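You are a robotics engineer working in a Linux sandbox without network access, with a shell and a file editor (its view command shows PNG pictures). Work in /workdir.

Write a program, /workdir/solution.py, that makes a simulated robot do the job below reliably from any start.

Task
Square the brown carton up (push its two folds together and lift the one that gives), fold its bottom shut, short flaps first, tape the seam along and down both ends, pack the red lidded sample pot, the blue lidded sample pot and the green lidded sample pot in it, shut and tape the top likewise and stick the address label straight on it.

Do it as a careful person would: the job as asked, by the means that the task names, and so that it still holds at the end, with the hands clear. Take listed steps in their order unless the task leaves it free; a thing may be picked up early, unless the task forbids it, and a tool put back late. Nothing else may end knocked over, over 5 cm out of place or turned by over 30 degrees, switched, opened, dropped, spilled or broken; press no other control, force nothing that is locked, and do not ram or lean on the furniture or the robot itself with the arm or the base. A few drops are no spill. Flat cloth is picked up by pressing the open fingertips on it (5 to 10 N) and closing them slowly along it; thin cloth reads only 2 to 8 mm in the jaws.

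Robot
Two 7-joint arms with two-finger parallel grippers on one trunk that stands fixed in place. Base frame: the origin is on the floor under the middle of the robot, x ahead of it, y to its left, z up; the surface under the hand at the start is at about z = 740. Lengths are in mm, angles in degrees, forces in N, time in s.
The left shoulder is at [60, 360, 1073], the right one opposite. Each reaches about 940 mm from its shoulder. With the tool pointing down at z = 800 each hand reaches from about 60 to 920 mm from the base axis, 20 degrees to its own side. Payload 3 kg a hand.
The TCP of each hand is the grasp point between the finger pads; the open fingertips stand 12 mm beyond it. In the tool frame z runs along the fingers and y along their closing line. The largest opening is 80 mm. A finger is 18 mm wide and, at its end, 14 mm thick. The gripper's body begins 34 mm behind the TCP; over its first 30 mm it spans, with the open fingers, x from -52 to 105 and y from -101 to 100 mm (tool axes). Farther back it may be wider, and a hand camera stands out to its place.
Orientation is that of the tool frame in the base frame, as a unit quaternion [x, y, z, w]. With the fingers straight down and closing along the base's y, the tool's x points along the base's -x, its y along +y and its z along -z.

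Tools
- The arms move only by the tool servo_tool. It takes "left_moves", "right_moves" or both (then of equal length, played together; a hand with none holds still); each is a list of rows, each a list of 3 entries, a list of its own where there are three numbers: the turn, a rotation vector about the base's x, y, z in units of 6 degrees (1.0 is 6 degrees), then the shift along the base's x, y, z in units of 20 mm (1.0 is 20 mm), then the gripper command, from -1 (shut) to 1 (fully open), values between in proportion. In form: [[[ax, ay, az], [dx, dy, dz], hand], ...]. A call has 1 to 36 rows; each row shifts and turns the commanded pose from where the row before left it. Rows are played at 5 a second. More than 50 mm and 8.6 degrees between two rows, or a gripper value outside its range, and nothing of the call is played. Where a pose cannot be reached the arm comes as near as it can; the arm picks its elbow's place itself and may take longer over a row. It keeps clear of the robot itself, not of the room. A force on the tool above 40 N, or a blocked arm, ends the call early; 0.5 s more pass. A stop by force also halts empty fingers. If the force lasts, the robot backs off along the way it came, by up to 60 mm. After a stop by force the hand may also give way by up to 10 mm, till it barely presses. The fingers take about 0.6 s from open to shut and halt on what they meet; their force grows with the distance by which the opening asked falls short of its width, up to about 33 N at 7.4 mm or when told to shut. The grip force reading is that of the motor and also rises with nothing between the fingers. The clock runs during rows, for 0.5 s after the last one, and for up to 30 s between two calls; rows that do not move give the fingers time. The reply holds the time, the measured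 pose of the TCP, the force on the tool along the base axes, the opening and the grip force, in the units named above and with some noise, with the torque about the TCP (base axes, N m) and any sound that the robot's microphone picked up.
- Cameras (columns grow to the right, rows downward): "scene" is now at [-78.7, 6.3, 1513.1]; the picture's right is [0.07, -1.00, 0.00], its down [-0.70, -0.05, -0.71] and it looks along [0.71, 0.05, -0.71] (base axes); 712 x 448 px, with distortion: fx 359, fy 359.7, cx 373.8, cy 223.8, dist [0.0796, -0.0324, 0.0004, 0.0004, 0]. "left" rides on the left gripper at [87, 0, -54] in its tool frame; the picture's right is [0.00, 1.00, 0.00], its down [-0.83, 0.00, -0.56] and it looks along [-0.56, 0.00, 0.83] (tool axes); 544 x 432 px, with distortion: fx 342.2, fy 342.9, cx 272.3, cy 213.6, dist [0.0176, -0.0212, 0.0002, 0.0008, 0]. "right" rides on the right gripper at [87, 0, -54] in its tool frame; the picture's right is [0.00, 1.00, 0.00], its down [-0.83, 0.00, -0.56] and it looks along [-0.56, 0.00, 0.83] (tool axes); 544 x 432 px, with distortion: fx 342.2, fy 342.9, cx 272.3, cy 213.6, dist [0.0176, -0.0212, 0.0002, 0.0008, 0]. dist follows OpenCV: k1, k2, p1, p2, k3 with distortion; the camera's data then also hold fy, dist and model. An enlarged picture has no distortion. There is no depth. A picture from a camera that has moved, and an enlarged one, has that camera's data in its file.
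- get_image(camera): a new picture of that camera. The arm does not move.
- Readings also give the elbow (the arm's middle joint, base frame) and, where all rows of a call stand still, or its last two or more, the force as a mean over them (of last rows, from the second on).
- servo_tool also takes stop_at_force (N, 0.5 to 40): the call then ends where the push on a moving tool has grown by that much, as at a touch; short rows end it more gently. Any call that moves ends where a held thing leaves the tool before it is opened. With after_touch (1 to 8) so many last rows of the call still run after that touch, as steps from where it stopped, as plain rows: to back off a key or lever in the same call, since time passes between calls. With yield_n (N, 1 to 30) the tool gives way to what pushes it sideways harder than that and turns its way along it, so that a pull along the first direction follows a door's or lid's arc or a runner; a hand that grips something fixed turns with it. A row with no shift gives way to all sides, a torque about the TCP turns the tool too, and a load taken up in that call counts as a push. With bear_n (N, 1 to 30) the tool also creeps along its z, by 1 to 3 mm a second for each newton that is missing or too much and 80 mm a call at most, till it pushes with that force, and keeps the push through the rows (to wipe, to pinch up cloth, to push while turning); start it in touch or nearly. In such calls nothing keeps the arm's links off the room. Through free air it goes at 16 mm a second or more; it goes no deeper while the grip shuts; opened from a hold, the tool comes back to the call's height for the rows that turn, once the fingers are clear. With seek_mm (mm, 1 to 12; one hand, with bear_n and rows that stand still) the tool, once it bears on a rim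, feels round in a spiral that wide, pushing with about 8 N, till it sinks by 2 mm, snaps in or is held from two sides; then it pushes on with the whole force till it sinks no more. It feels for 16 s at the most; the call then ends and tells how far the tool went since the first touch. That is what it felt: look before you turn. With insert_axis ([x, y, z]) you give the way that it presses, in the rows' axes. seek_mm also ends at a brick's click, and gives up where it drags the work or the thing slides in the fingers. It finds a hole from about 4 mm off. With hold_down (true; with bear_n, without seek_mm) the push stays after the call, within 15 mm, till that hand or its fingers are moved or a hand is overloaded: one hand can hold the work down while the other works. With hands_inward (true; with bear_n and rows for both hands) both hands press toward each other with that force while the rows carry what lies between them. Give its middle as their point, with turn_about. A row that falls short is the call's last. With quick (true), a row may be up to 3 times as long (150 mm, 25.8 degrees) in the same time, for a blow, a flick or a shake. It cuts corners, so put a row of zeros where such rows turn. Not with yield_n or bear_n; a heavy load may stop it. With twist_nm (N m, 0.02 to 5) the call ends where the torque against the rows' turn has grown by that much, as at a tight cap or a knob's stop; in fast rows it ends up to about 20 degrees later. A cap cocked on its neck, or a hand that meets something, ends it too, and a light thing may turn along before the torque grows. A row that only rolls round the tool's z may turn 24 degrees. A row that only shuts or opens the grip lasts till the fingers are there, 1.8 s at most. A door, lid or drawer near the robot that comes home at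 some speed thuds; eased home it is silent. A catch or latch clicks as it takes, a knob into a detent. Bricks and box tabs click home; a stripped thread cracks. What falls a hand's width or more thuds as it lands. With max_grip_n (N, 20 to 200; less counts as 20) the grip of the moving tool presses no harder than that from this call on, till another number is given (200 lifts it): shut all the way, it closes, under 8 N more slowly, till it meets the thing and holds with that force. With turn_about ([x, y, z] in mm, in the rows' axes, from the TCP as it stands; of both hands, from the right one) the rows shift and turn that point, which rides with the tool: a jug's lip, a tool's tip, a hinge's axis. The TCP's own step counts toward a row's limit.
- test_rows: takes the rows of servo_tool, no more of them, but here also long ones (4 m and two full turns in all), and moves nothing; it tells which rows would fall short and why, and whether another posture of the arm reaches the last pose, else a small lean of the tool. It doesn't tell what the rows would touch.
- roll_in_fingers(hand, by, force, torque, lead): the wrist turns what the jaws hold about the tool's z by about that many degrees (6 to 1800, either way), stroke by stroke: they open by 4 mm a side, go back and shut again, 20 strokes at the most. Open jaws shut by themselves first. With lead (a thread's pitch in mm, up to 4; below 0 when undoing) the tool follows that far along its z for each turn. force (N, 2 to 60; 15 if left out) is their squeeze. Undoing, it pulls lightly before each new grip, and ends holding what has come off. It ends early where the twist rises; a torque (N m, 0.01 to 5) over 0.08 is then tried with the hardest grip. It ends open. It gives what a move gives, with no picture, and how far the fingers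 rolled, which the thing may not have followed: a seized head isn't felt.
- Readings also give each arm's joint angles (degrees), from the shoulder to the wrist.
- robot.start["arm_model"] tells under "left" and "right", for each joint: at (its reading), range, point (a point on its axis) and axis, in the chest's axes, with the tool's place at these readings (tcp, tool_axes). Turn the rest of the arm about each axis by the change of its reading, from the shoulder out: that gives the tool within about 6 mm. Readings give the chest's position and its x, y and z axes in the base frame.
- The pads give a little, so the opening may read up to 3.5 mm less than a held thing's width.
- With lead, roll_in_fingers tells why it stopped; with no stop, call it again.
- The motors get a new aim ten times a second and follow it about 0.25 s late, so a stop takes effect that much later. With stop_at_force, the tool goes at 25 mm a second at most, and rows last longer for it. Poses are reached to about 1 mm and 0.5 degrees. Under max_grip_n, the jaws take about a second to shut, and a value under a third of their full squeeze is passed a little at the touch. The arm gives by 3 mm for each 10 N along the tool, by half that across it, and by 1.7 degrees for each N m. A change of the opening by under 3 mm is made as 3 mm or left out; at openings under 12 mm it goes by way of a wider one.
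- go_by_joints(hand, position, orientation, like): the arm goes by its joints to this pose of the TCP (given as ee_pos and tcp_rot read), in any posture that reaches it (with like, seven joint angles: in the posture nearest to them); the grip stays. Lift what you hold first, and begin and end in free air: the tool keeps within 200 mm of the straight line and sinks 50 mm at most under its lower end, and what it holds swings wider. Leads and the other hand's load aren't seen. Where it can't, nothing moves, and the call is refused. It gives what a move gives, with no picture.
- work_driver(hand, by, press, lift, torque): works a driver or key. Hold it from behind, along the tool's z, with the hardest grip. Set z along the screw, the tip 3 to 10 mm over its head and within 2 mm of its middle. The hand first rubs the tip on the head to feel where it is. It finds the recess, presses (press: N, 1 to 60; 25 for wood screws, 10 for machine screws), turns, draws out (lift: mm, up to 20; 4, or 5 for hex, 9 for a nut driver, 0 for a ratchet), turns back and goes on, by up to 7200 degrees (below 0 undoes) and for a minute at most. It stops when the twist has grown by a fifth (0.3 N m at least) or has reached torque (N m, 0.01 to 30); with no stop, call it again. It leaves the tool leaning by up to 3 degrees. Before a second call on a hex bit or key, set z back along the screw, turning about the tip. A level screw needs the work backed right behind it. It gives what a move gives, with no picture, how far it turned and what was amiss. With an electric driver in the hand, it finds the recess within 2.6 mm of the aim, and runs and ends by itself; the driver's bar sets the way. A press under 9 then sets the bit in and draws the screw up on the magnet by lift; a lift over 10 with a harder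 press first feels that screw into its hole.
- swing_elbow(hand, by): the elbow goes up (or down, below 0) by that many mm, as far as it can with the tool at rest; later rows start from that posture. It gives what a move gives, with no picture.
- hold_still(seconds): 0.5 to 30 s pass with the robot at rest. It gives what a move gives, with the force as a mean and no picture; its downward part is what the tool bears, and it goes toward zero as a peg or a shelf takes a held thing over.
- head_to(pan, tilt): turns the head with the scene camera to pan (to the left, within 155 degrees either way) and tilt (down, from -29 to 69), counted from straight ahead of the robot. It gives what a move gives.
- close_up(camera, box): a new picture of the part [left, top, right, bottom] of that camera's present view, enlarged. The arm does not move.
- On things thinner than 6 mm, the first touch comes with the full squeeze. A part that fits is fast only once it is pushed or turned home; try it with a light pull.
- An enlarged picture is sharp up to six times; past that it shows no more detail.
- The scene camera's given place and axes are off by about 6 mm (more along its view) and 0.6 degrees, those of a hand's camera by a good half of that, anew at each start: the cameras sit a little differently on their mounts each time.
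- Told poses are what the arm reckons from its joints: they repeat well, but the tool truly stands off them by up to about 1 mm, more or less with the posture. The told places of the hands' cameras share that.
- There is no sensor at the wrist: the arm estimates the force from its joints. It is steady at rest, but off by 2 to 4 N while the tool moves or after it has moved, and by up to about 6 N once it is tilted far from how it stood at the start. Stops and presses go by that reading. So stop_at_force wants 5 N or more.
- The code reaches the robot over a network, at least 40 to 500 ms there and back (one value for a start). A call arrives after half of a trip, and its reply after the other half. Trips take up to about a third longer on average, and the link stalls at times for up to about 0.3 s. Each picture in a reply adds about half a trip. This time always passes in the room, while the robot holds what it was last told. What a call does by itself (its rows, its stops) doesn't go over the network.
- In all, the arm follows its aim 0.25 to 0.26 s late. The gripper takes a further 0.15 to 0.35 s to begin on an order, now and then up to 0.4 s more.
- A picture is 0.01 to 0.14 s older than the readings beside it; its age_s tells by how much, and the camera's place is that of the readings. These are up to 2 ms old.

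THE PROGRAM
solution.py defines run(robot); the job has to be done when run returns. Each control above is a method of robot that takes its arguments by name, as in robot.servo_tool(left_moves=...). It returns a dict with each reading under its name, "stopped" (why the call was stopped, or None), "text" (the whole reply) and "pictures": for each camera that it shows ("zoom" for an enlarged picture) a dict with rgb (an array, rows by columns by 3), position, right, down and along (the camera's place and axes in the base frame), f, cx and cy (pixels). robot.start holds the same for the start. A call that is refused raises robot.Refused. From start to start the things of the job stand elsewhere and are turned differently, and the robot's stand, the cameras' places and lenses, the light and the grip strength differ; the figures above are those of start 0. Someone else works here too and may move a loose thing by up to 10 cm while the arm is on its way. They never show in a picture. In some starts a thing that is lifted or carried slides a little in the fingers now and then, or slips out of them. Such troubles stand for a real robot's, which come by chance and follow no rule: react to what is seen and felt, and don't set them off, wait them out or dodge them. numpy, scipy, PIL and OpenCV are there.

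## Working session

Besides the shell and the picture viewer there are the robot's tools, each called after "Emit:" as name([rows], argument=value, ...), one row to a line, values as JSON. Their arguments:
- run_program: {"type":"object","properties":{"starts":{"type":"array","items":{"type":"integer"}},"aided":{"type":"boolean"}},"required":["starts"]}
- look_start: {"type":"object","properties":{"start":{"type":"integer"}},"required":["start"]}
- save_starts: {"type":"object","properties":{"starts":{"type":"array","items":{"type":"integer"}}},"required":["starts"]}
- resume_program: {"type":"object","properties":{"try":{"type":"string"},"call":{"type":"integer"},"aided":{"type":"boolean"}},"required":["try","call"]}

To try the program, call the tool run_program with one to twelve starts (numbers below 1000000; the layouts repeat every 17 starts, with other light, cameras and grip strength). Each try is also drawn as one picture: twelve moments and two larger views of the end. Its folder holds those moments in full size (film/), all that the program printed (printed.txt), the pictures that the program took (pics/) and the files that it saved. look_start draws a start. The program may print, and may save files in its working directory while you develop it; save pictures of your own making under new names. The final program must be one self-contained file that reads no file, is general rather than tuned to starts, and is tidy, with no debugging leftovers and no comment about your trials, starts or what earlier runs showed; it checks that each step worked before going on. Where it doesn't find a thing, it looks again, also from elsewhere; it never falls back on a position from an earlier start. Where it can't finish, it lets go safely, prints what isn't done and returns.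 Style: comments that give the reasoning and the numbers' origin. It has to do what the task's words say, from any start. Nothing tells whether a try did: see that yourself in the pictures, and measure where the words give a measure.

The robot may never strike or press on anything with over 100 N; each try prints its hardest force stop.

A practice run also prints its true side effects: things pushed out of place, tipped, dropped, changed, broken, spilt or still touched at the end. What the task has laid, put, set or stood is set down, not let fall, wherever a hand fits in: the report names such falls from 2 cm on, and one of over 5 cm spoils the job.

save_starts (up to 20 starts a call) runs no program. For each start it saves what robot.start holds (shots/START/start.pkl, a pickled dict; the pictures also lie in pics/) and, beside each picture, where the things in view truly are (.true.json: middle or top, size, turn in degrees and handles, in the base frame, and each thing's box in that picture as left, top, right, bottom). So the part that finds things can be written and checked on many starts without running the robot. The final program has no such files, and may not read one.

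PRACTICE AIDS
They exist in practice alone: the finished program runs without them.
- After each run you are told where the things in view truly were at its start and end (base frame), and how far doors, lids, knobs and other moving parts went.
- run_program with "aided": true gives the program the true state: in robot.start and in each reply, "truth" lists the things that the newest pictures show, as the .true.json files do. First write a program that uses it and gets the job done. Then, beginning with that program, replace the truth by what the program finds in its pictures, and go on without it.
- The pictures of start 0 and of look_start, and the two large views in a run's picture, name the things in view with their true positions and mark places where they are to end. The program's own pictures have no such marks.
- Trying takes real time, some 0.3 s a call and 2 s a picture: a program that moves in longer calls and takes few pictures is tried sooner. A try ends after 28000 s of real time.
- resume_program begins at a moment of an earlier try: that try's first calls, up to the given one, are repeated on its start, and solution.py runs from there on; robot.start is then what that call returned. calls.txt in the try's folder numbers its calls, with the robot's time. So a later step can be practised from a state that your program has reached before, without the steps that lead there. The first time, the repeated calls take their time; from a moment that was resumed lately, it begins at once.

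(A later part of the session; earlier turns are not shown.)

View /workdir/runs/061_start7/film.png

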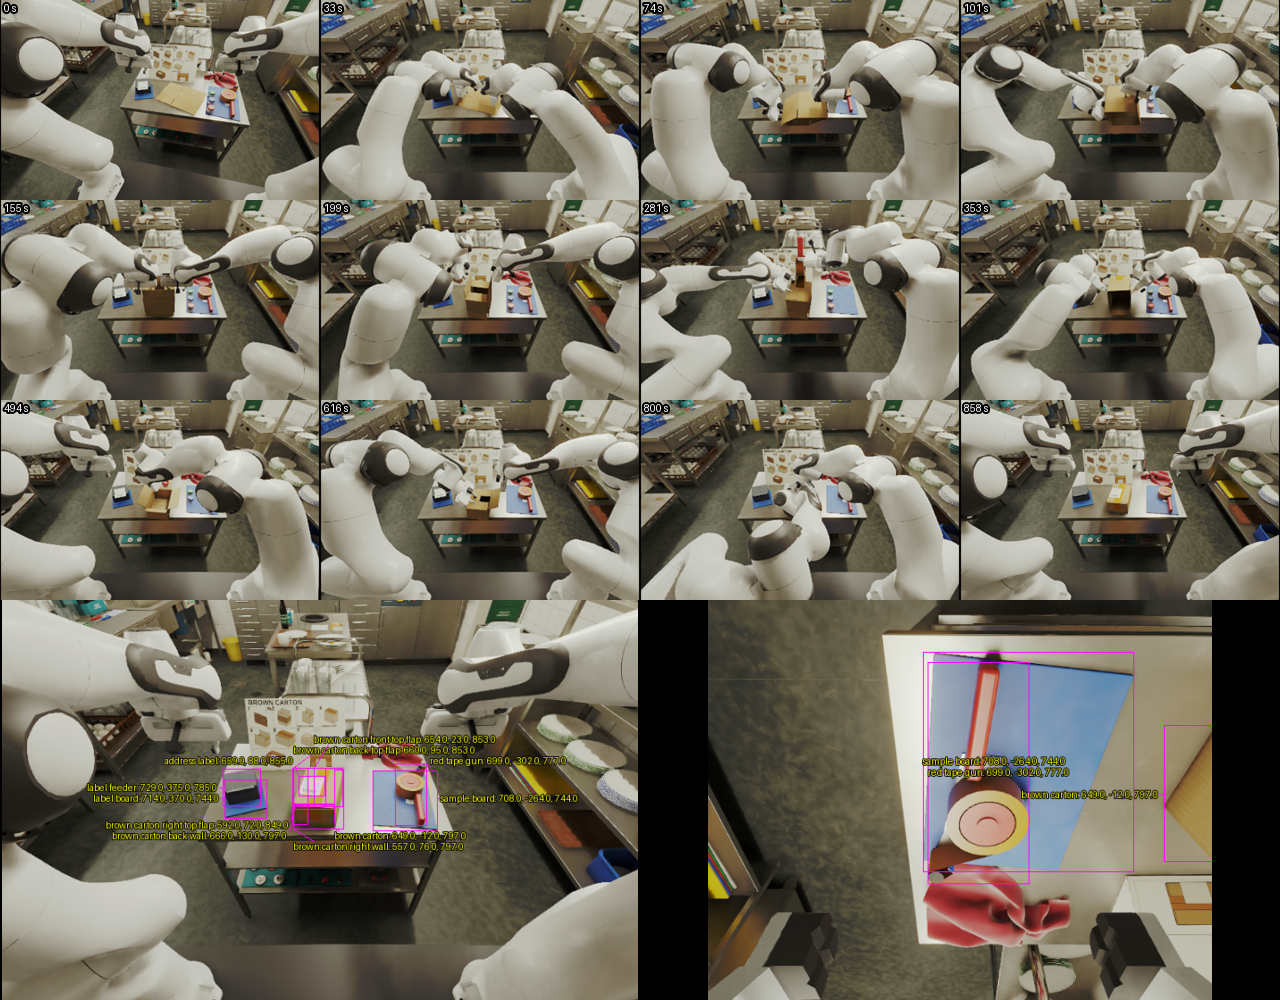

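```bash
cd /workdir; ls; wc -l src/*.py; cat mk; cat src/a_base.py
```

```text
card.py
cfg.json
data.py
dry.py
ex.py
fit.py
fit2.py
fit3.py
fit4.py
kin.py
lay.py
lg
lib.py
lm
mk
mont.py
pics
room.py
room2.py
rp
runs
s2.py
scan.py
shots
solution.py
src
src_v1
start0
t1.py
t2.py
t3.py
t4.py
t5.py
t6.py
t7.py
t8.py
t9.py
tik.py
v
vis.py
  206 src/a_base.py
  511 src/b_eyes.py
  772 src/c_job.py
  154 src/dev.py
 1643 total
#!/bin/bash
# mk [truth] [stop=N] [from RUN STAGE] | final
cd /workdir
python3 - "$@" <<'P'
import sys,json,glob,pickle
a=sys.argv[1:]; cfg={}
src=''.join(open('src/'+f).read() for f in ('a_base.py','b_eyes.py','c_job.py'))
if 'final' not in a: src+=open('src/dev.py').read()
for i,x in enumerate(a):
    if x in('truth','joints','quiet'): cfg[x]=1
    if '=' in x: k,v=x.split('='); cfg[k]=float(v)
    if x=='from':
        r=(a[i+1]+':*').split(':'); d=glob.glob('runs/%03d_start%s'%(int(r[0]),r[1]))[0]; cfg['state']='/workdir/%s/state%02d.pkl'%(d,int(a[i+2]))
        print('resume',d[5:],'call',pickle.load(open(cfg['state'],'rb'))['n'])
json.dump(cfg,open('cfg.json','w')); open('solution.py','w').write(src); compile(src,'s','exec')
P
"""Squares a flat carton, tapes its bottom, packs three pots, tapes its top and labels it.

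Lengths are in mm, angles in degrees, forces in N.
"""
from collections import namedtuple
from dataclasses import dataclass, replace
from itertools import product

import cv2
import numpy as np
from scipy.spatial.transform import Rotation

X, Y, Z = np.eye(3)
SIDE = {'left': 1, 'right': -1}      # sign of y on each hand's own side

TABLE = 740.0
BOARD_TOP = TABLE + 8

# The carton, as measured: inside length and width, card thickness, flap height, and the distance
# of the flaps' creases from the middle of the walls (the short flaps fold in under the long ones).
LENGTH, WIDTH, CARD, FLAP = 200.0, 140.0, 3.5, 70.0
LONG_CREASE, SHORT_CREASE = 55.5, 51.75
HALF_L, HALF_W = (LENGTH + CARD) / 2, (WIDTH + CARD) / 2      # from the axis to the creases
CREASE_Z = {'flaps': TABLE + 71 + 2 * LONG_CREASE, 'bottom': TABLE + CARD / 2 + 2 * LONG_CREASE}
FLAT_LEFT, FLAT_RIGHT = -101.0, 241.0     # the flat carton's folds, from the middle of its lower wall

POT_RADIUS, POT_HEIGHT = 24.0, 43.0
HANDLE_HEIGHT = 29.0                      # of the middle of the tape gun's handle where it lies
FEEDER_TOP = BOARD_TOP + 75
LABEL_LENGTH, LABEL_WIDTH = 100.0, 76.0

# The gripper: the fingertips stand TIP beyond the TCP and are 2 * FINGER wide and THICK thick.
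TIP, FINGER, THICK = 12.5, 9.0, 14.0
CAMERA_AT = np.array([87.0, 0, -54])


class Failed(Exception):
    """A step did not go as planned."""


def require(condition, trouble):
    if not condition:
        raise Failed(trouble)


# ---------------------------------------------------------------------------------------- geometry

def vec(*values):
    return np.array(values, float)


def unit(v):
    return np.asarray(v, float) / np.linalg.norm(v)


def cosd(angle):
    return np.cos(np.radians(angle))


def sind(angle):
    return np.sin(np.radians(angle))


def rot(axis, angle):
    return Rotation.from_rotvec(np.radians(angle) * axis).as_matrix()


def turn_of(R):
    """Rotation vector in degrees."""
    return np.degrees(Rotation.from_matrix(R).as_rotvec())


def nearest(angle, wanted, period):
    """The angle, changed by whole periods to lie as near as it can to the wanted one."""
    return wanted + (angle - wanted + period / 2) % period - period / 2


def steps(first, last, step):
    return np.linspace(first, last, max(2, int(np.ceil(abs(last - first) / step)) + 1))


def down(camera):
    """Fingers straight down, with the hand camera (the tool's x) on the given level side."""
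    return np.column_stack([camera, np.cross(-Z, camera), -Z])


def leaning(side, angle, camera):
    """As down(), with the wrist leaning to the left (side 1) or right (side -1)."""
    return rot(X, -side * angle) @ down(camera)


DOWN = down(-X)

# A waypoint of the TCP; what is left out stays as it was.
Pose = namedtuple('Pose', 'p R gap', defaults=(None, None, None))


class Frame:
    """Axes that stand on the table, turned by yaw about the vertical."""

    def __init__(self, origin, yaw):
        self.origin, self.R = np.asarray(origin, float), rot(Z, yaw)

    def point(self, x, y, z):
        return self.origin + self.R @ vec(x, y, z)

    def local(self, point):
        return self.R.T @ (point - self.origin)

    def tips(self, at, R, gap, x=0.0, y=0.0):
        """The pose that brings the point (x, y) of the fingertips' plane to a place in this frame."""
        R = self.R @ R
        return Pose(self.point(*at) - R @ vec(x, y, TIP), R, gap)


def shifted(pose, by):
    return pose._replace(p=pose.p + by)


# -------------------------------------------------------------------------------------------- arms

class Arms:
    """Moves the hands through waypoints and keeps track of what they were last told."""

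    def __init__(self, robot):
        self.robot = robot
        self.read = robot.start
        self.sounds = []
        self.aim = {hand: Pose(self.place(hand), self.attitude(hand), 80.0) for hand in SIDE}

    def place(self, hand):
        return np.array(self.read[hand + '_ee_pos'], float)

    def attitude(self, hand):
        return Rotation.from_quat(self.read[hand + '_tcp_rot']).as_matrix()

    def force(self, hand):
        return np.array(self.read[hand + '_force'], float)

    def gap(self, hand):
        return self.read[hand + '_finger_gap']

    def call(self, tool, **arguments):
        self.read = getattr(self.robot, tool)(**arguments)
        for line in self.read['text'].split('\n'):
            if line.startswith('heard:'):
                self.sounds += [sound.strip() for sound in line[6:].split(',')]
        return self.read

    def adopt(self, hand):
        """Takes the measured pose for the commanded one, as the robot does after a stop."""
        self.aim[hand] = Pose(self.place(hand), self.attitude(hand), self.aim[hand].gap)

    def move(self, step=40, turn=8, may_stop=False, **arguments):
        """Plays left= and/or right= (a Pose or a list of them) in rows of at most step mm and turn
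        degrees. Returns whether the robot stopped early, which is an error unless may_stop is set."""
        paths = {hand: arguments.pop(hand) for hand in SIDE if hand in arguments}
        paths = {hand: [path] if isinstance(path, Pose) else path for hand, path in paths.items()}
        aim, rows = dict(self.aim), {hand: [] for hand in paths}
        for index in range(max(map(len, paths.values()))):
            goals = {}
            for hand, path in paths.items():
                given = path[index] if index < len(path) else Pose()
                goals[hand] = Pose(*(old if new is None else new for old, new in zip(aim[hand], given)))
            count = max(self._rows_needed(aim[hand], goals[hand], step, turn) for hand in paths)
            for hand in paths:
                rows[hand] += self._rows(aim[hand], goals[hand], count)
            aim.update(goals)
        for first in range(0, max(map(len, rows.values())), 36):
            batch = {hand + '_moves': rows[hand][first:first + 36] for hand in paths}
            reply = self.call('servo_tool', **batch, **arguments)
            short = 'short by' in reply['text']
            if reply['stopped'] or short:
                for hand in paths:
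                    self.aim[hand] = aim[hand]
                    self.adopt(hand)
                if short or not may_stop:
                    raise Failed(reply['stopped'] or 'a pose was out of reach')
                return True
        self.aim = aim
        return False

    def both(self, pose, values, **arguments):
        """Moves both hands through pose(side, value) for each of the values."""
        paths = {hand: [pose(side, *np.atleast_1d(value)) for value in values] for hand, side in SIDE.items()}
        return self.move(**paths, **arguments)

    def nudge(self, hand, by, **arguments):
        return self.move(**{hand: shifted(self.aim[hand], by)}, **arguments)

    @staticmethod
    def _rows_needed(start, goal, step, turn):
        angle = np.linalg.norm(turn_of(goal.R @ DOWN.T) - turn_of(start.R @ DOWN.T))
        return max(1, int(np.ceil(max(np.linalg.norm(goal.p - start.p) / step, angle / turn) - 1e-6)))

    @staticmethod
    def _rows(start, goal, count):
        # Attitudes are blended as turns away from DOWN, so the wrist always rolls through the middle
        # of its range and never the other way round into its stop.
        turns = np.linspace(turn_of(start.R @ DOWN.T), turn_of(goal.R @ DOWN.T), count + 1)
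        attitudes = Rotation.from_rotvec(np.radians(turns))
        turns = np.degrees((attitudes[1:] * attitudes[:-1].inv()).as_rotvec())
        shift = (goal.p - start.p) / count
        return [[(turn / 6).tolist(), (shift / 20).tolist(), goal.gap / 40 - 1] for turn in turns]
```

```bash
cd /workdir; cat src/b_eyes.py
```

```text
# ------------------------------------------------------------------------------------------ shapes
# The sizes of the things are those that fit their pictures; only their places change from job to job.

# A box or, if round, a cylinder about its third axis. The axes are half extents, as columns.
Solid = namedtuple('Solid', 'centre axes colour round', defaults=(None, False))


def block(frame, centre, size, colour=None, round=False):
    return Solid(frame.point(*centre), frame.R * vec(*size) / 2, colour, round)


def rod(start, end, radius):
    along = (end - start) / 2
    across = unit(np.cross(along, vec(1, 1, 0.1)))
    return Solid(start + along, np.column_stack([across * radius, np.cross(unit(along), across) * radius, along]),
                 round=True)


@dataclass
class Thing:
    """Something that stands on the table. Its freedoms are the fields that pictures have to tell, and it
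    counts as seen if it reaches the least fitness in one of them (see fitness(): about 1 at best)."""
    x: float
    y: float
    yaw: float = 0.0

    freedoms = ('x', 'y', 'yaw')
    least = 0.7

    def frame(self, z=TABLE):
        return Frame((self.x, self.y, z), self.yaw)

    def apart(self, other):
        """How far it lies from the other, counting a degree as a millimetre."""
        return np.linalg.norm([self.x - other.x, self.y - other.y, self.yaw - other.yaw])


class Board(Thing):
    """The blue board under the pots and the tape gun."""

    name = 'board'

    def solids(self):
        return [block(self.frame(), (0, 0, 4), (320, 230, 8), 'blue')]

    def bears(self, thing):
        x, y, _ = self.frame().local(thing.frame().origin)
        return abs(x) < 160 and abs(y) < 115


@dataclass
class Label(Thing):
    """The address label, heading from its bar code to its first line."""
    z: float = FEEDER_TOP

    name = 'label'

    def solids(self):
        return [block(self.frame(self.z), (0, 0, 0), (LABEL_LENGTH, LABEL_WIDTH, 0.2), 'white')]


class Feeder(Thing):
    """The label's feeder on its board, placed by the label that juts out of it."""

    name = 'label feeder'

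    def label(self):
        return Label(self.x, self.y, self.yaw)

    def solids(self):
        frame = self.frame(BOARD_TOP)
        return self.label().solids() + [block(frame, (37, 0, 37), (108, 117, 74)),
                                        block(frame, (16.5, 0, -4), (179, 150, 8), 'blue')]


@dataclass
class Gun(Thing):
    """The tape gun lying on its side, heading from its handle to its head: handle, roll and hub."""
    foot: float = BOARD_TOP

    name = 'tape gun'
    least = 0.57        # from near by, part of it is outside the picture

    def solids(self):
        frame = self.frame(self.foot + HANDLE_HEIGHT)
        return [block(frame, (5, 0, 0), (130, 21, 31), 'red'),
                block(frame, (130, 27, 1), (108, 108, 50), round=True),
                block(frame, (130, 27, 26), (75.6, 75.6, 0.2), 'red', round=True)]


@dataclass
class Pot(Thing):
    colour: str = ''
    foot: float = BOARD_TOP

    freedoms = ('x', 'y')
    least = 0.82        # more than its edges alone can reach, so the colour has to be right too

    @property
    def name(self):
        return self.colour + ' pot'

    def solids(self):
        frame = self.frame(self.foot + POT_HEIGHT)
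        return [block(frame, (0, 0, -5.5), (47.2, 47.2, 11.5), self.colour, round=True),
                block(frame, (0, 0, -27), (41.2, 41.2, 32), round=True)]


FLAPS = ('far', 'near', 'left', 'right')
FLAT, SHUT = 2.0, 90.0


@dataclass
class Carton(Thing):
    """Placed by the middle of the face that it rests on and the heading of its length (on end: of its axis)."""
    rests_on: str = 'side'   # 'side' (a long wall), 'flaps' (bottom up), 'end' (a short wall) or 'bottom'
    shear: float = 90.0      # angle between its long and short walls
    far: float = 0.0         # the four upper flaps, named for yaw 0: 0 stands straight, below 0 leans out
    near: float = 0.0
    left: float = 0.0
    right: float = 0.0

    name = 'carton'
    least = 0.5         # many of its edges are brown on brown

    def middle(self):
        if self.rests_on == 'side':
            return self.frame().point(WIDTH * cosd(self.shear) / 2, 0, WIDTH * sind(self.shear) / 2)
        return self.frame(CREASE_Z.get(self.rests_on, TABLE + 160) - 20).origin

    @property
    def freedoms(self):
        shear = ('shear',) if self.shear != FLAT else ()
        flaps = FLAPS if self.rests_on in CREASE_Z else ()
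        return ('x', 'y', 'yaw') + shear + tuple(name for name in flaps if getattr(self, name) != SHUT)

    def solids(self):
        """Three panels for each wall in turn (right, far, left, near): the wall, its upper and its lower flap."""
        across = WIDTH * vec(cosd(self.shear), sind(self.shear), 0)
        corners = np.array([-X * LENGTH / 2, X * LENGTH / 2, X * LENGTH / 2 + across, -X * LENGTH / 2 + across])
        if self.rests_on == 'side':
            axes, height = np.column_stack([X, Z, -Y]), CARD
        elif self.rests_on == 'end':
            corners, axes, height = corners - across / 2, rot(Y, 90), LENGTH / 2 + CARD
        else:
            corners, axes, height = corners - across / 2, np.eye(3), CREASE_Z[self.rests_on] - LONG_CREASE - TABLE
        lower = SHUT if self.rests_on == 'bottom' else 0
        panels = []
        for index, upper in enumerate((self.right, self.far, self.left, self.near)):
            along = (corners[(index + 1) % 4] - corners[index]) / 2
            out = np.cross(unit(along), Z)
            middle = corners[index] + along + out * CARD / 2
            crease, spare = ((LONG_CREASE, 1), (SHORT_CREASE, -1))[index % 2]
            panels.append((middle, along, out, Z * crease))
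            for end, angle in ((1, upper), (-1, lower)):
                reach = (end * Z * cosd(angle) - out * sind(angle)) * (FLAP + 1) / 2
                panels.append((middle + end * crease * Z + reach, along + unit(along) * spare,
                               unit(np.cross(reach, along)), reach))
        frame = self.frame(TABLE + height)
        R = frame.R @ axes
        return [Solid(frame.origin + R @ middle, R @ np.column_stack([along, normal * CARD / 2, up]), 'brown')
                for middle, along, normal, up in panels]


@dataclass
class Held(Thing):
    """A thing that was taken at the pose grip and is now carried at the pose hand. Between flat pads it
    can only slide along the tool's x and z (here x and y) and turn about their closing line (yaw)."""
    thing: Thing = None
    grip: Pose = None
    hand: Pose = None

    def solids(self):
        R = self.hand.R @ rot(Y, self.yaw) @ self.grip.R.T
        origin = self.hand.p + self.hand.R @ vec(self.x, 0, self.y)
        return [solid._replace(centre=origin + R @ (solid.centre - self.grip.p), axes=R @ solid.axes)
                for solid in self.thing.solids()]

    def correct(self, pose):
        """The pose that brings the thing where the given one would have, had it not slid."""
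        R = pose.R @ rot(Y, -self.yaw)
        return Pose(pose.p - R @ vec(self.x, 0, self.y), R, pose.gap)


def arm_solids(arms, hand):
    """The arm, as far as it blocks a view: fingers, gripper, camera, wrist, forearm and upper arm."""
    p, R, elbow = arms.place(hand), arms.attitude(hand), vec(*arms.read[hand + '_elbow'])
    boxes = [((0, side * (arms.gap(hand) / 2 + 12), -11), (13, 14, 25)) for side in (-1, 1)]
    boxes += [((0, 0, -68), (34, 106, 36)), ((26, 0, -64), (82, 24, 22))]
    wrist = p - 210 * R[:, 2]
    return ([Solid(p + R @ vec(*centre), R * vec(*half)) for centre, half in boxes]
            + [rod(p - 100 * R[:, 2], p - 290 * R[:, 2], 58), rod(wrist, elbow, 100),
               rod(elbow, vec(60, 360 * SIDE[hand], 1073), 90)])


def hidden(points, eye, solids):
    """Which of the points a solid hides from the eye. Solids are shrunk by 0.3 mm to spare their own edges."""
    found = np.zeros(len(points), bool)
    for solid in solids:
        sizes = np.linalg.norm(solid.axes, axis=0)
        inverse = np.linalg.inv(solid.axes * np.maximum(sizes - 0.3, 0.01) / sizes).T
        start, ray = (points - solid.centre) @ inverse, (eye - points) @ inverse + 1e-9
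        enter, leave = np.sort([(-1 - start) / ray, (1 - start) / ray], axis=0)
        if solid.round:
            a, b, c = ((p[:, :2] * q[:, :2]).sum(1) for p, q in ((ray, ray), (start, ray), (start, start)))
            root = np.sqrt(np.maximum(b * b - a * (c - 1), 0))
            enter[:, 0], leave[:, 0] = (-b - root) / a, (-b + root) / a
        found |= np.maximum(enter.max(1), 0) < np.minimum(leave.min(1), 1)
    return found


class Marks:
    """Points on a shape's edges (with their directions) or faces, which follow the shape as it changes."""

    def __init__(self, solids, spacing, faces=False):
        marks = []
        for index, solid in enumerate(solids):
            counts = np.round(2 * np.linalg.norm(solid.axes, axis=0) / spacing).astype(int)
            for at, way in (self._on_faces if faces else self._on_edges)(solid, counts):
                marks.append((index, at, way))
        self.index, self.at, self.way = (np.array(column) for column in zip(*marks))

    @staticmethod
    def _spread(count):
        return (np.arange(count) + 0.5) / count * 2 - 1 if count else ()

    def _on_edges(self, solid, counts):
        if solid.round:
            for angle, z in product(180 * self._spread(3 * counts[0]), (-1, 1)):
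                yield (cosd(angle), sind(angle), z), (-sind(angle), cosd(angle), 0)
            return
        for axis in range(3):
            for a, b, c in product(self._spread(counts[axis]), (-1, 1), (-1, 1)):
                yield np.roll((a, b, c), axis), np.eye(3)[axis]

    def _on_faces(self, solid, counts):
        for axis in (2,) if solid.round else range(3):
            for a, b, c in product((-1, 1), *(self._spread(counts[(axis + k) % 3]) for k in (1, 2))):
                if not solid.round or np.hypot(b, c) < 0.95:
                    yield np.roll((a, b, c), axis), X

    def on(self, solids):
        centres, axes = (np.array([solid[k] for solid in solids])[self.index] for k in (0, 1))
        ways = np.einsum('nij,nj->ni', axes, self.way)
        return centres + np.einsum('nij,nj->ni', axes, self.at), ways / np.linalg.norm(ways, axis=1)[:, None]


# ---------------------------------------------------------------------------------------- pictures

# Hue, its allowed spread and least chroma in CIE Lab; wide, since light and colour cast vary and lids glare.
COLOURS = {'brown': (90, 30, 11), 'blue': (268, 40, 5), 'red': (35, 35, 7), 'green': (145, 32, 7)}
CAMERAS = ('left', 'right', 'scene')


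class View:
    """A picture without lens distortion, its edges and colours, the camera that took it and the solids
    that stood in its way."""

    BINS = 8

    def __init__(self, camera, picture, mount, blocks):
        self.camera, self.mount, self.blocks = camera, mount, blocks
        self.eye = np.array(picture['position'], float)
        self.axes = np.array([picture[name] for name in ('right', 'down', 'along')], float)
        self.focal = vec(picture['f'], picture.get('fy') or picture['f'])
        self.centre = vec(picture['cx'], picture['cy'])
        rgb = np.ascontiguousarray(picture['rgb'], np.uint8)
        if picture.get('dist') is not None:
            lens = np.array([[self.focal[0], 0, self.centre[0]], [0, self.focal[1], self.centre[1]], [0, 0, 1]])
            rgb = cv2.undistort(rgb, lens, np.array(picture['dist'], float))
        self.size = vec(*rgb.shape[1::-1])
        if camera in SIDE:      # a hand's own fingertips show from 0.28 focal lengths below the centre
            self.size[1] = self.centre[1] + 0.28 * self.focal[1]
        self.lab = cv2.GaussianBlur(cv2.cvtColor(rgb.astype(np.float32) / 255, cv2.COLOR_RGB2Lab), (0, 0), 0.8)
        dx, dy = (cv2.Sobel(self.lab, cv2.CV_32F, *order, scale=1 / 8) for order in ((1, 0), (0, 1)))
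        # Products of the colour gradients: they give the contrast across any direction.
        self.slopes = cv2.GaussianBlur(np.dstack([(dx * dx).sum(2), (dx * dy).sum(2), (dy * dy).sum(2)]), (0, 0), 0.6)
        # Most of a picture is plain, so a low quantile of the contrast measures its grain.
        self.grain = max(np.sqrt(np.percentile(self.slopes[..., 0] + self.slopes[..., 2], 25)), 0.3)
        self._distances, self._maps = None, {}

    def local(self, points):
        """Points in the camera's axes, corrected for how it sits on its mount."""
        seen = (points - self.eye) @ self.axes.T - self.mount[:3]
        return seen - np.cross(np.radians(self.mount[3:]), seen)

    def pixels(self, seen):
        return self.centre + self.focal * seen[..., :2] / np.maximum(seen[..., 2:], 1)

    def project(self, points):
        return self.pixels(self.local(points))

    def normals(self, points, ways):
        along = self.project(points + ways) - self.project(points)
        return along[:, ::-1] * (1, -1) / (np.linalg.norm(along, axis=1)[:, None] + 1e-9)

    def inside(self, pixels):
        u, v = pixels[..., 0], pixels[..., 1]
        return (u > 5) & (v > 5) & (u < self.size[0] - 6) & (v < self.size[1] - 6)

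    def shows(self, points, solids):
        shown = self.inside(self.project(points))
        shown[shown] = ~hidden(points[shown], self.eye, solids + self.blocks)
        return shown

    def edge_map(self, blur):
        """For each direction, how much nearer a pixel is to such an edge than its surroundings are."""
        if self._distances is None:
            xx, xy, yy = cv2.split(self.slopes)
            angle, contrast = np.arctan2(2 * xy, xx - yy) / 2, np.sqrt(xx + yy) / self.grain * 20
            dx, dy = (np.int16(contrast * part) for part in (np.cos(angle), np.sin(angle)))
            edges = cv2.Canny(dx, dy, 40, 70, L2gradient=True) > 0
            self._distances = [
                cv2.distanceTransform(np.uint8(~edges | (abs(nearest(np.degrees(angle), way, 180) - way) > 20)),
                                      cv2.DIST_L2, 3) for way in np.arange(self.BINS) * 180 / self.BINS]
        if blur not in self._maps:
            near = [np.exp(-0.5 * (np.minimum(distance, 5 * blur) / blur) ** 2) for distance in self._distances]
            self._maps[blur] = np.array([m - 0.7 * cv2.blur(m, (8 * blur + 9,) * 2) for m in near], np.float16)
        return self._maps[blur]

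    def colour_map(self, colour):
        """From 0 to 1, how much each pixel has that colour."""
        if colour not in self._maps:
            light, a, b = cv2.split(self.lab)
            chroma = np.hypot(a, b)
            if colour == 'white':
                match = np.clip((light - 50) / 15, 0, 1) * np.clip((16 - chroma) / 6, 0, 1)
            else:
                hue, spread, least = COLOURS[colour]
                off = abs(nearest(np.degrees(np.arctan2(b, a)), hue, 360) - hue)
                match = np.clip((spread - off) / 10, 0, 1) * np.clip((chroma - least) / 6, 0, 1)
            self._maps[colour] = match
        return self._maps[colour]

    def edges_near(self, pixels, normals, blur):
        """How far along its normal each pixel is from an edge that runs its way, and how sure that is."""
        reach = int(2.5 * blur + 2)
        shifts = np.arange(-reach, reach + 1)
        at = np.float32(pixels[:, None] + shifts[:, None] * normals[:, None])
        xx, xy, yy = np.moveaxis(cv2.remap(self.slopes, at[..., 0], at[..., 1], cv2.INTER_LINEAR), 2, 0)
        u, v = normals[:, :1], normals[:, 1:]
        across = np.maximum(u * u * xx + 2 * u * v * xy + v * v * yy, 0)
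        contrast = np.sqrt(across) / self.grain
        before, here, after = contrast[:, :-2], contrast[:, 1:-1], contrast[:, 2:]
        peak = (here > before) & (here >= after)
        offsets = shifts[1:-1] + peak * (after - before) / (2 * np.maximum(2 * here - before - after, 1e-6))
        aligned = (across / (xx + yy + 1e-9))[:, 1:-1] ** 6
        weights = peak * aligned * here ** 2 / (here ** 2 + 9) * np.exp(-0.5 * (offsets / blur) ** 2)
        total = weights.sum(1)
        return (weights * offsets).sum(1) / (total + 1e-9), np.minimum(total, 1)


def fitness(solids, views, blur_mm, fixed=(), shifts=np.zeros((1, 3)), turns=(0,), pivot=np.zeros(3)):
    """How well the solids match the views in edges and colour, for each turn about the pivot (rows) and
    each shift (columns). The fixed solids only hide them."""
    size = max(np.linalg.norm(solid.axes) for solid in solids)
    edges, faces = Marks(solids, size / 6), Marks(solids, size / 4, faces=True)
    colours = np.array([solid.colour or '' for solid in solids])[faces.index]
    score = np.zeros((len(turns), len(shifts)))
    for view in views:
        moved = np.float32(view.local(pivot + shifts) - view.local(pivot))[:, None]
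        blur = int(np.clip(round(blur_mm * view.focal[0] / np.linalg.norm(solids[0].centre - view.eye)), 1, 16))
        for marks in (edges, faces):
            points, ways = marks.on(solids)
            shown = ~hidden(points, view.eye, solids + list(fixed))
            if marks is faces:
                shown &= colours != ''
            if not shown.any():
                continue
            if marks is faces:
                names, layer = np.unique(colours[shown], return_inverse=True)
                maps = np.array([view.colour_map(name) for name in names]) * 0.4
            else:
                maps = view.edge_map(blur)
            for row, turn in enumerate(turns):
                R = rot(Z, turn)
                turned = (points[shown] - pivot) @ R.T + pivot
                if marks is edges:
                    u, v = view.normals(turned, ways[shown] @ R.T).T
                    layer = np.round(np.arctan2(v, u) / np.pi * view.BINS).astype(int) % view.BINS
                pixels = view.pixels(np.float32(view.local(turned)) + moved)
                inside = view.inside(pixels)
                u, v = np.moveaxis((pixels * inside[..., None] + 0.5).astype(np.int32), 2, 0)
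                score[row] += (maps[layer, v, u] * inside).mean(1, dtype=np.float32)
    return score / len(views)


def search(guess, views, reach, turn=0.0, fixed=()):
    """The best match within reach (along x and y) and turn of the guess: a coarse grid first, then a
    fine one round each of its three best places. Returns the thing and its fitness."""
    def tried(thing, reach, turn, step):
        xs, ys = (np.arange(-int(r / step), int(r / step) + 1) * step for r in np.broadcast_to(reach, 2))
        shifts = np.array(list(product(xs, ys, [0])))
        turns = steps(-turn, turn, step / 2) if turn and 'yaw' in thing.freedoms else [0.0]
        score = fitness(thing.solids(), views, 0.8 * step, fixed, shifts, turns, thing.frame().origin)
        while True:
            row, column = np.unravel_index(score.argmax(), score.shape)
            dx, dy, _ = shifts[column]
            yield replace(thing, x=thing.x + dx, y=thing.y + dy, yaw=thing.yaw + turns[row]), score.max()
            score[:, np.linalg.norm(shifts - shifts[column], axis=1) < 2.5 * step] = -1

    step = 6.0 if isinstance(guess, Pot) else 12.0
    coarse = tried(guess, reach, turn, step)
    return max((next(tried(next(coarse)[0], step, min(turn, step / 2), step / 4)) for _ in range(3)),
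               key=lambda found: found[1])


def flap_angle(carton, name, views):
    """The angle at which that flap matches best. Other edges of the carton can pass for a flap's, so an
    angle far from the expected one has to win by a margin."""
    def match(angle):
        solids = replace(carton, **{name: angle}).solids()
        flap = solids.pop(3 * ('right', 'far', 'left', 'near').index(name) + 1)
        return fitness([flap], views, 3, solids)[0, 0] + 0.15 * np.exp(-((angle - getattr(carton, name)) / 20) ** 2)

    return max(np.arange(-90, SHUT + 1, 6), key=match)


class Eyes:
    """Finds things by fitting their edges to pictures, and learns on the way how the cameras sit."""

    def __init__(self, arms):
        self.arms, self.scene = arms, None
        self.mounts = np.zeros((len(CAMERAS), 6))
        # The stated errors of the cameras' places and axes, as an information matrix.
        errors = np.array([[3, 3, 4, .3, .3, .3]] * 2 + [[5, 5, 9, .5, .5, .5]])
        self.known = np.diag(errors.ravel() ** -2.0)

    def view(self, camera, picture):
        blocks = [solid for hand in SIDE if hand != camera for solid in arm_solids(self.arms, hand)]
        return View(camera, picture, self.mounts[CAMERAS.index(camera)], blocks)

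    def take(self, hands, target=None, size=230):
        """New views from those hands and, given a target, the scene camera's close-up of size mm round it."""
        robot = self.arms.robot
        views = [self.view(hand, robot.get_image(camera=hand)['pictures'][hand]) for hand in hands]
        if target is not None:
            scene = self.scene = self.scene or self.view('scene', robot.get_image(camera='scene')['pictures']['scene'])
            centre, half = scene.project(target), size * scene.focal / scene.local(target)[2] * (1, 0.75)
            box = np.clip([centre - half, centre + half], 0, scene.size).astype(int).ravel().tolist()
            views.append(self.view('scene', robot.close_up(camera='scene', box=box)['pictures']['zoom']))
        return views

    def find(self, guesses, views, reach=36, turn=12, fixed=()):
        """The guess that matches best, fitted to the views, or None if even that one is not there."""
        thing, _ = max((search(guess, views, reach, turn, fixed) for guess in guesses), key=lambda found: found[1])
        (thing,), (share,) = self.refine([thing], views, fixed)
        best = max(fitness(thing.solids(), [view], 3, fixed)[0, 0] for view in views)
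        return thing if share > 0.25 and best > thing.least else None

    def still_there(self, thing, views, fixed=()):
        """Whether the thing is where it was, from views that may show only a part of it."""
        (seen,), (share,) = self.refine([thing], views, fixed)
        return share > 0.3 and seen.apart(thing) < 8

    def in_hand(self, held, views):
        """How a carried thing sits in the fingers, or None if it is not there."""
        guesses = [replace(held, x=x, y=y, yaw=yaw) for x, y, yaw in product((-6, 0, 6), (-6, 0, 6), range(-24, 25, 6))]
        guess = max(guesses, key=lambda guess: fitness(guess.solids(), views, 5)[0, 0])
        (held,), (share,) = self.refine([guess], views, blurs=(8, 6, 5, 4, 3, 2, 2, 1.5, 1))
        return held if share > 0.3 else None

    def refine(self, things, views, fixed=(), blurs=(5, 4, 3, 3, 2, 2, 1.5, 1, 1), learn=False):
        """Pulls the things' edges onto the nearest edges in the views (Gauss-Newton, with the search
        narrowing). Returns the things and the share of each one's edges that were found."""
        things = list(things)
        free = [(index, name) for index, thing in enumerate(things) for name in thing.freedoms]
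        size = len(free) + self.mounts.size
        mounts = self.mounts.copy()
        marks = [Marks(thing.solids(), 9 if isinstance(thing, Carton) else 4) for thing in things]
        for blur in blurs:
            shapes = [thing.solids() for thing in things]
            normal, pull = np.zeros((size, size)), np.zeros(size)
            found, sought = np.zeros(len(things)), np.zeros(len(things))
            for index, thing in enumerate(things):
                points, ways = marks[index].on(shapes[index])
                nudged = {column: marks[index].on(replace(thing, **{name: getattr(thing, name) + 0.1}).solids())[0]
                          for column, (owner, name) in enumerate(free) if owner == index}
                for view in views:
                    shown = view.shows(points, sum(shapes, list(fixed)))
                    if shown.sum() < 5:
                        continue
                    seen, normals = view.local(points[shown]), view.normals(points[shown], ways[shown])
                    pixels, scale = view.pixels(seen), max(1.0, view.focal[0] / 700)
                    offsets, weights = view.edges_near(pixels, normals, blur * scale)
                    changed = {column: view.local(others[shown]) for column, others in nudged.items()}
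                    changes = [*np.eye(3), *(np.cross(np.radians(axis), seen) for axis in np.eye(3))]
                    for column, change in enumerate(changes, len(free) + 6 * CAMERAS.index(view.camera)):
                        changed[column] = seen - 0.1 * change
                    slopes = np.zeros((len(pixels), size))
                    for column, others in changed.items():
                        slopes[:, column] = ((view.pixels(others) - pixels) * normals).sum(1) / 0.1
                    found[index] += weights.sum()
                    sought[index] += len(weights)
                    # Neighbouring marks err alike, so a view counts as no more than 25 readings good to a pixel.
                    weights = weights * min(0.3, 25 / len(weights)) / scale ** 2
                    normal += slopes.T @ (slopes * weights[:, None])
                    pull += slopes.T @ (offsets * weights)
            normal += np.diag([0.02] * len(free) + [0] * self.mounts.size)
            normal[len(free):, len(free):] += self.known
            pull[len(free):] -= self.known @ (self.mounts - mounts).ravel()
            step = np.linalg.solve(normal, pull)
            for (index, name), change in zip(free, step):
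                things[index] = replace(things[index], **{name: getattr(things[index], name) + change})
            self.mounts += step[len(free):].reshape(self.mounts.shape)
        if learn:
            self.known = np.linalg.inv(np.linalg.inv(normal)[len(free):, len(free):])
        else:
            self.mounts[:] = mounts
        return things, found / np.maximum(sought, 30)
```

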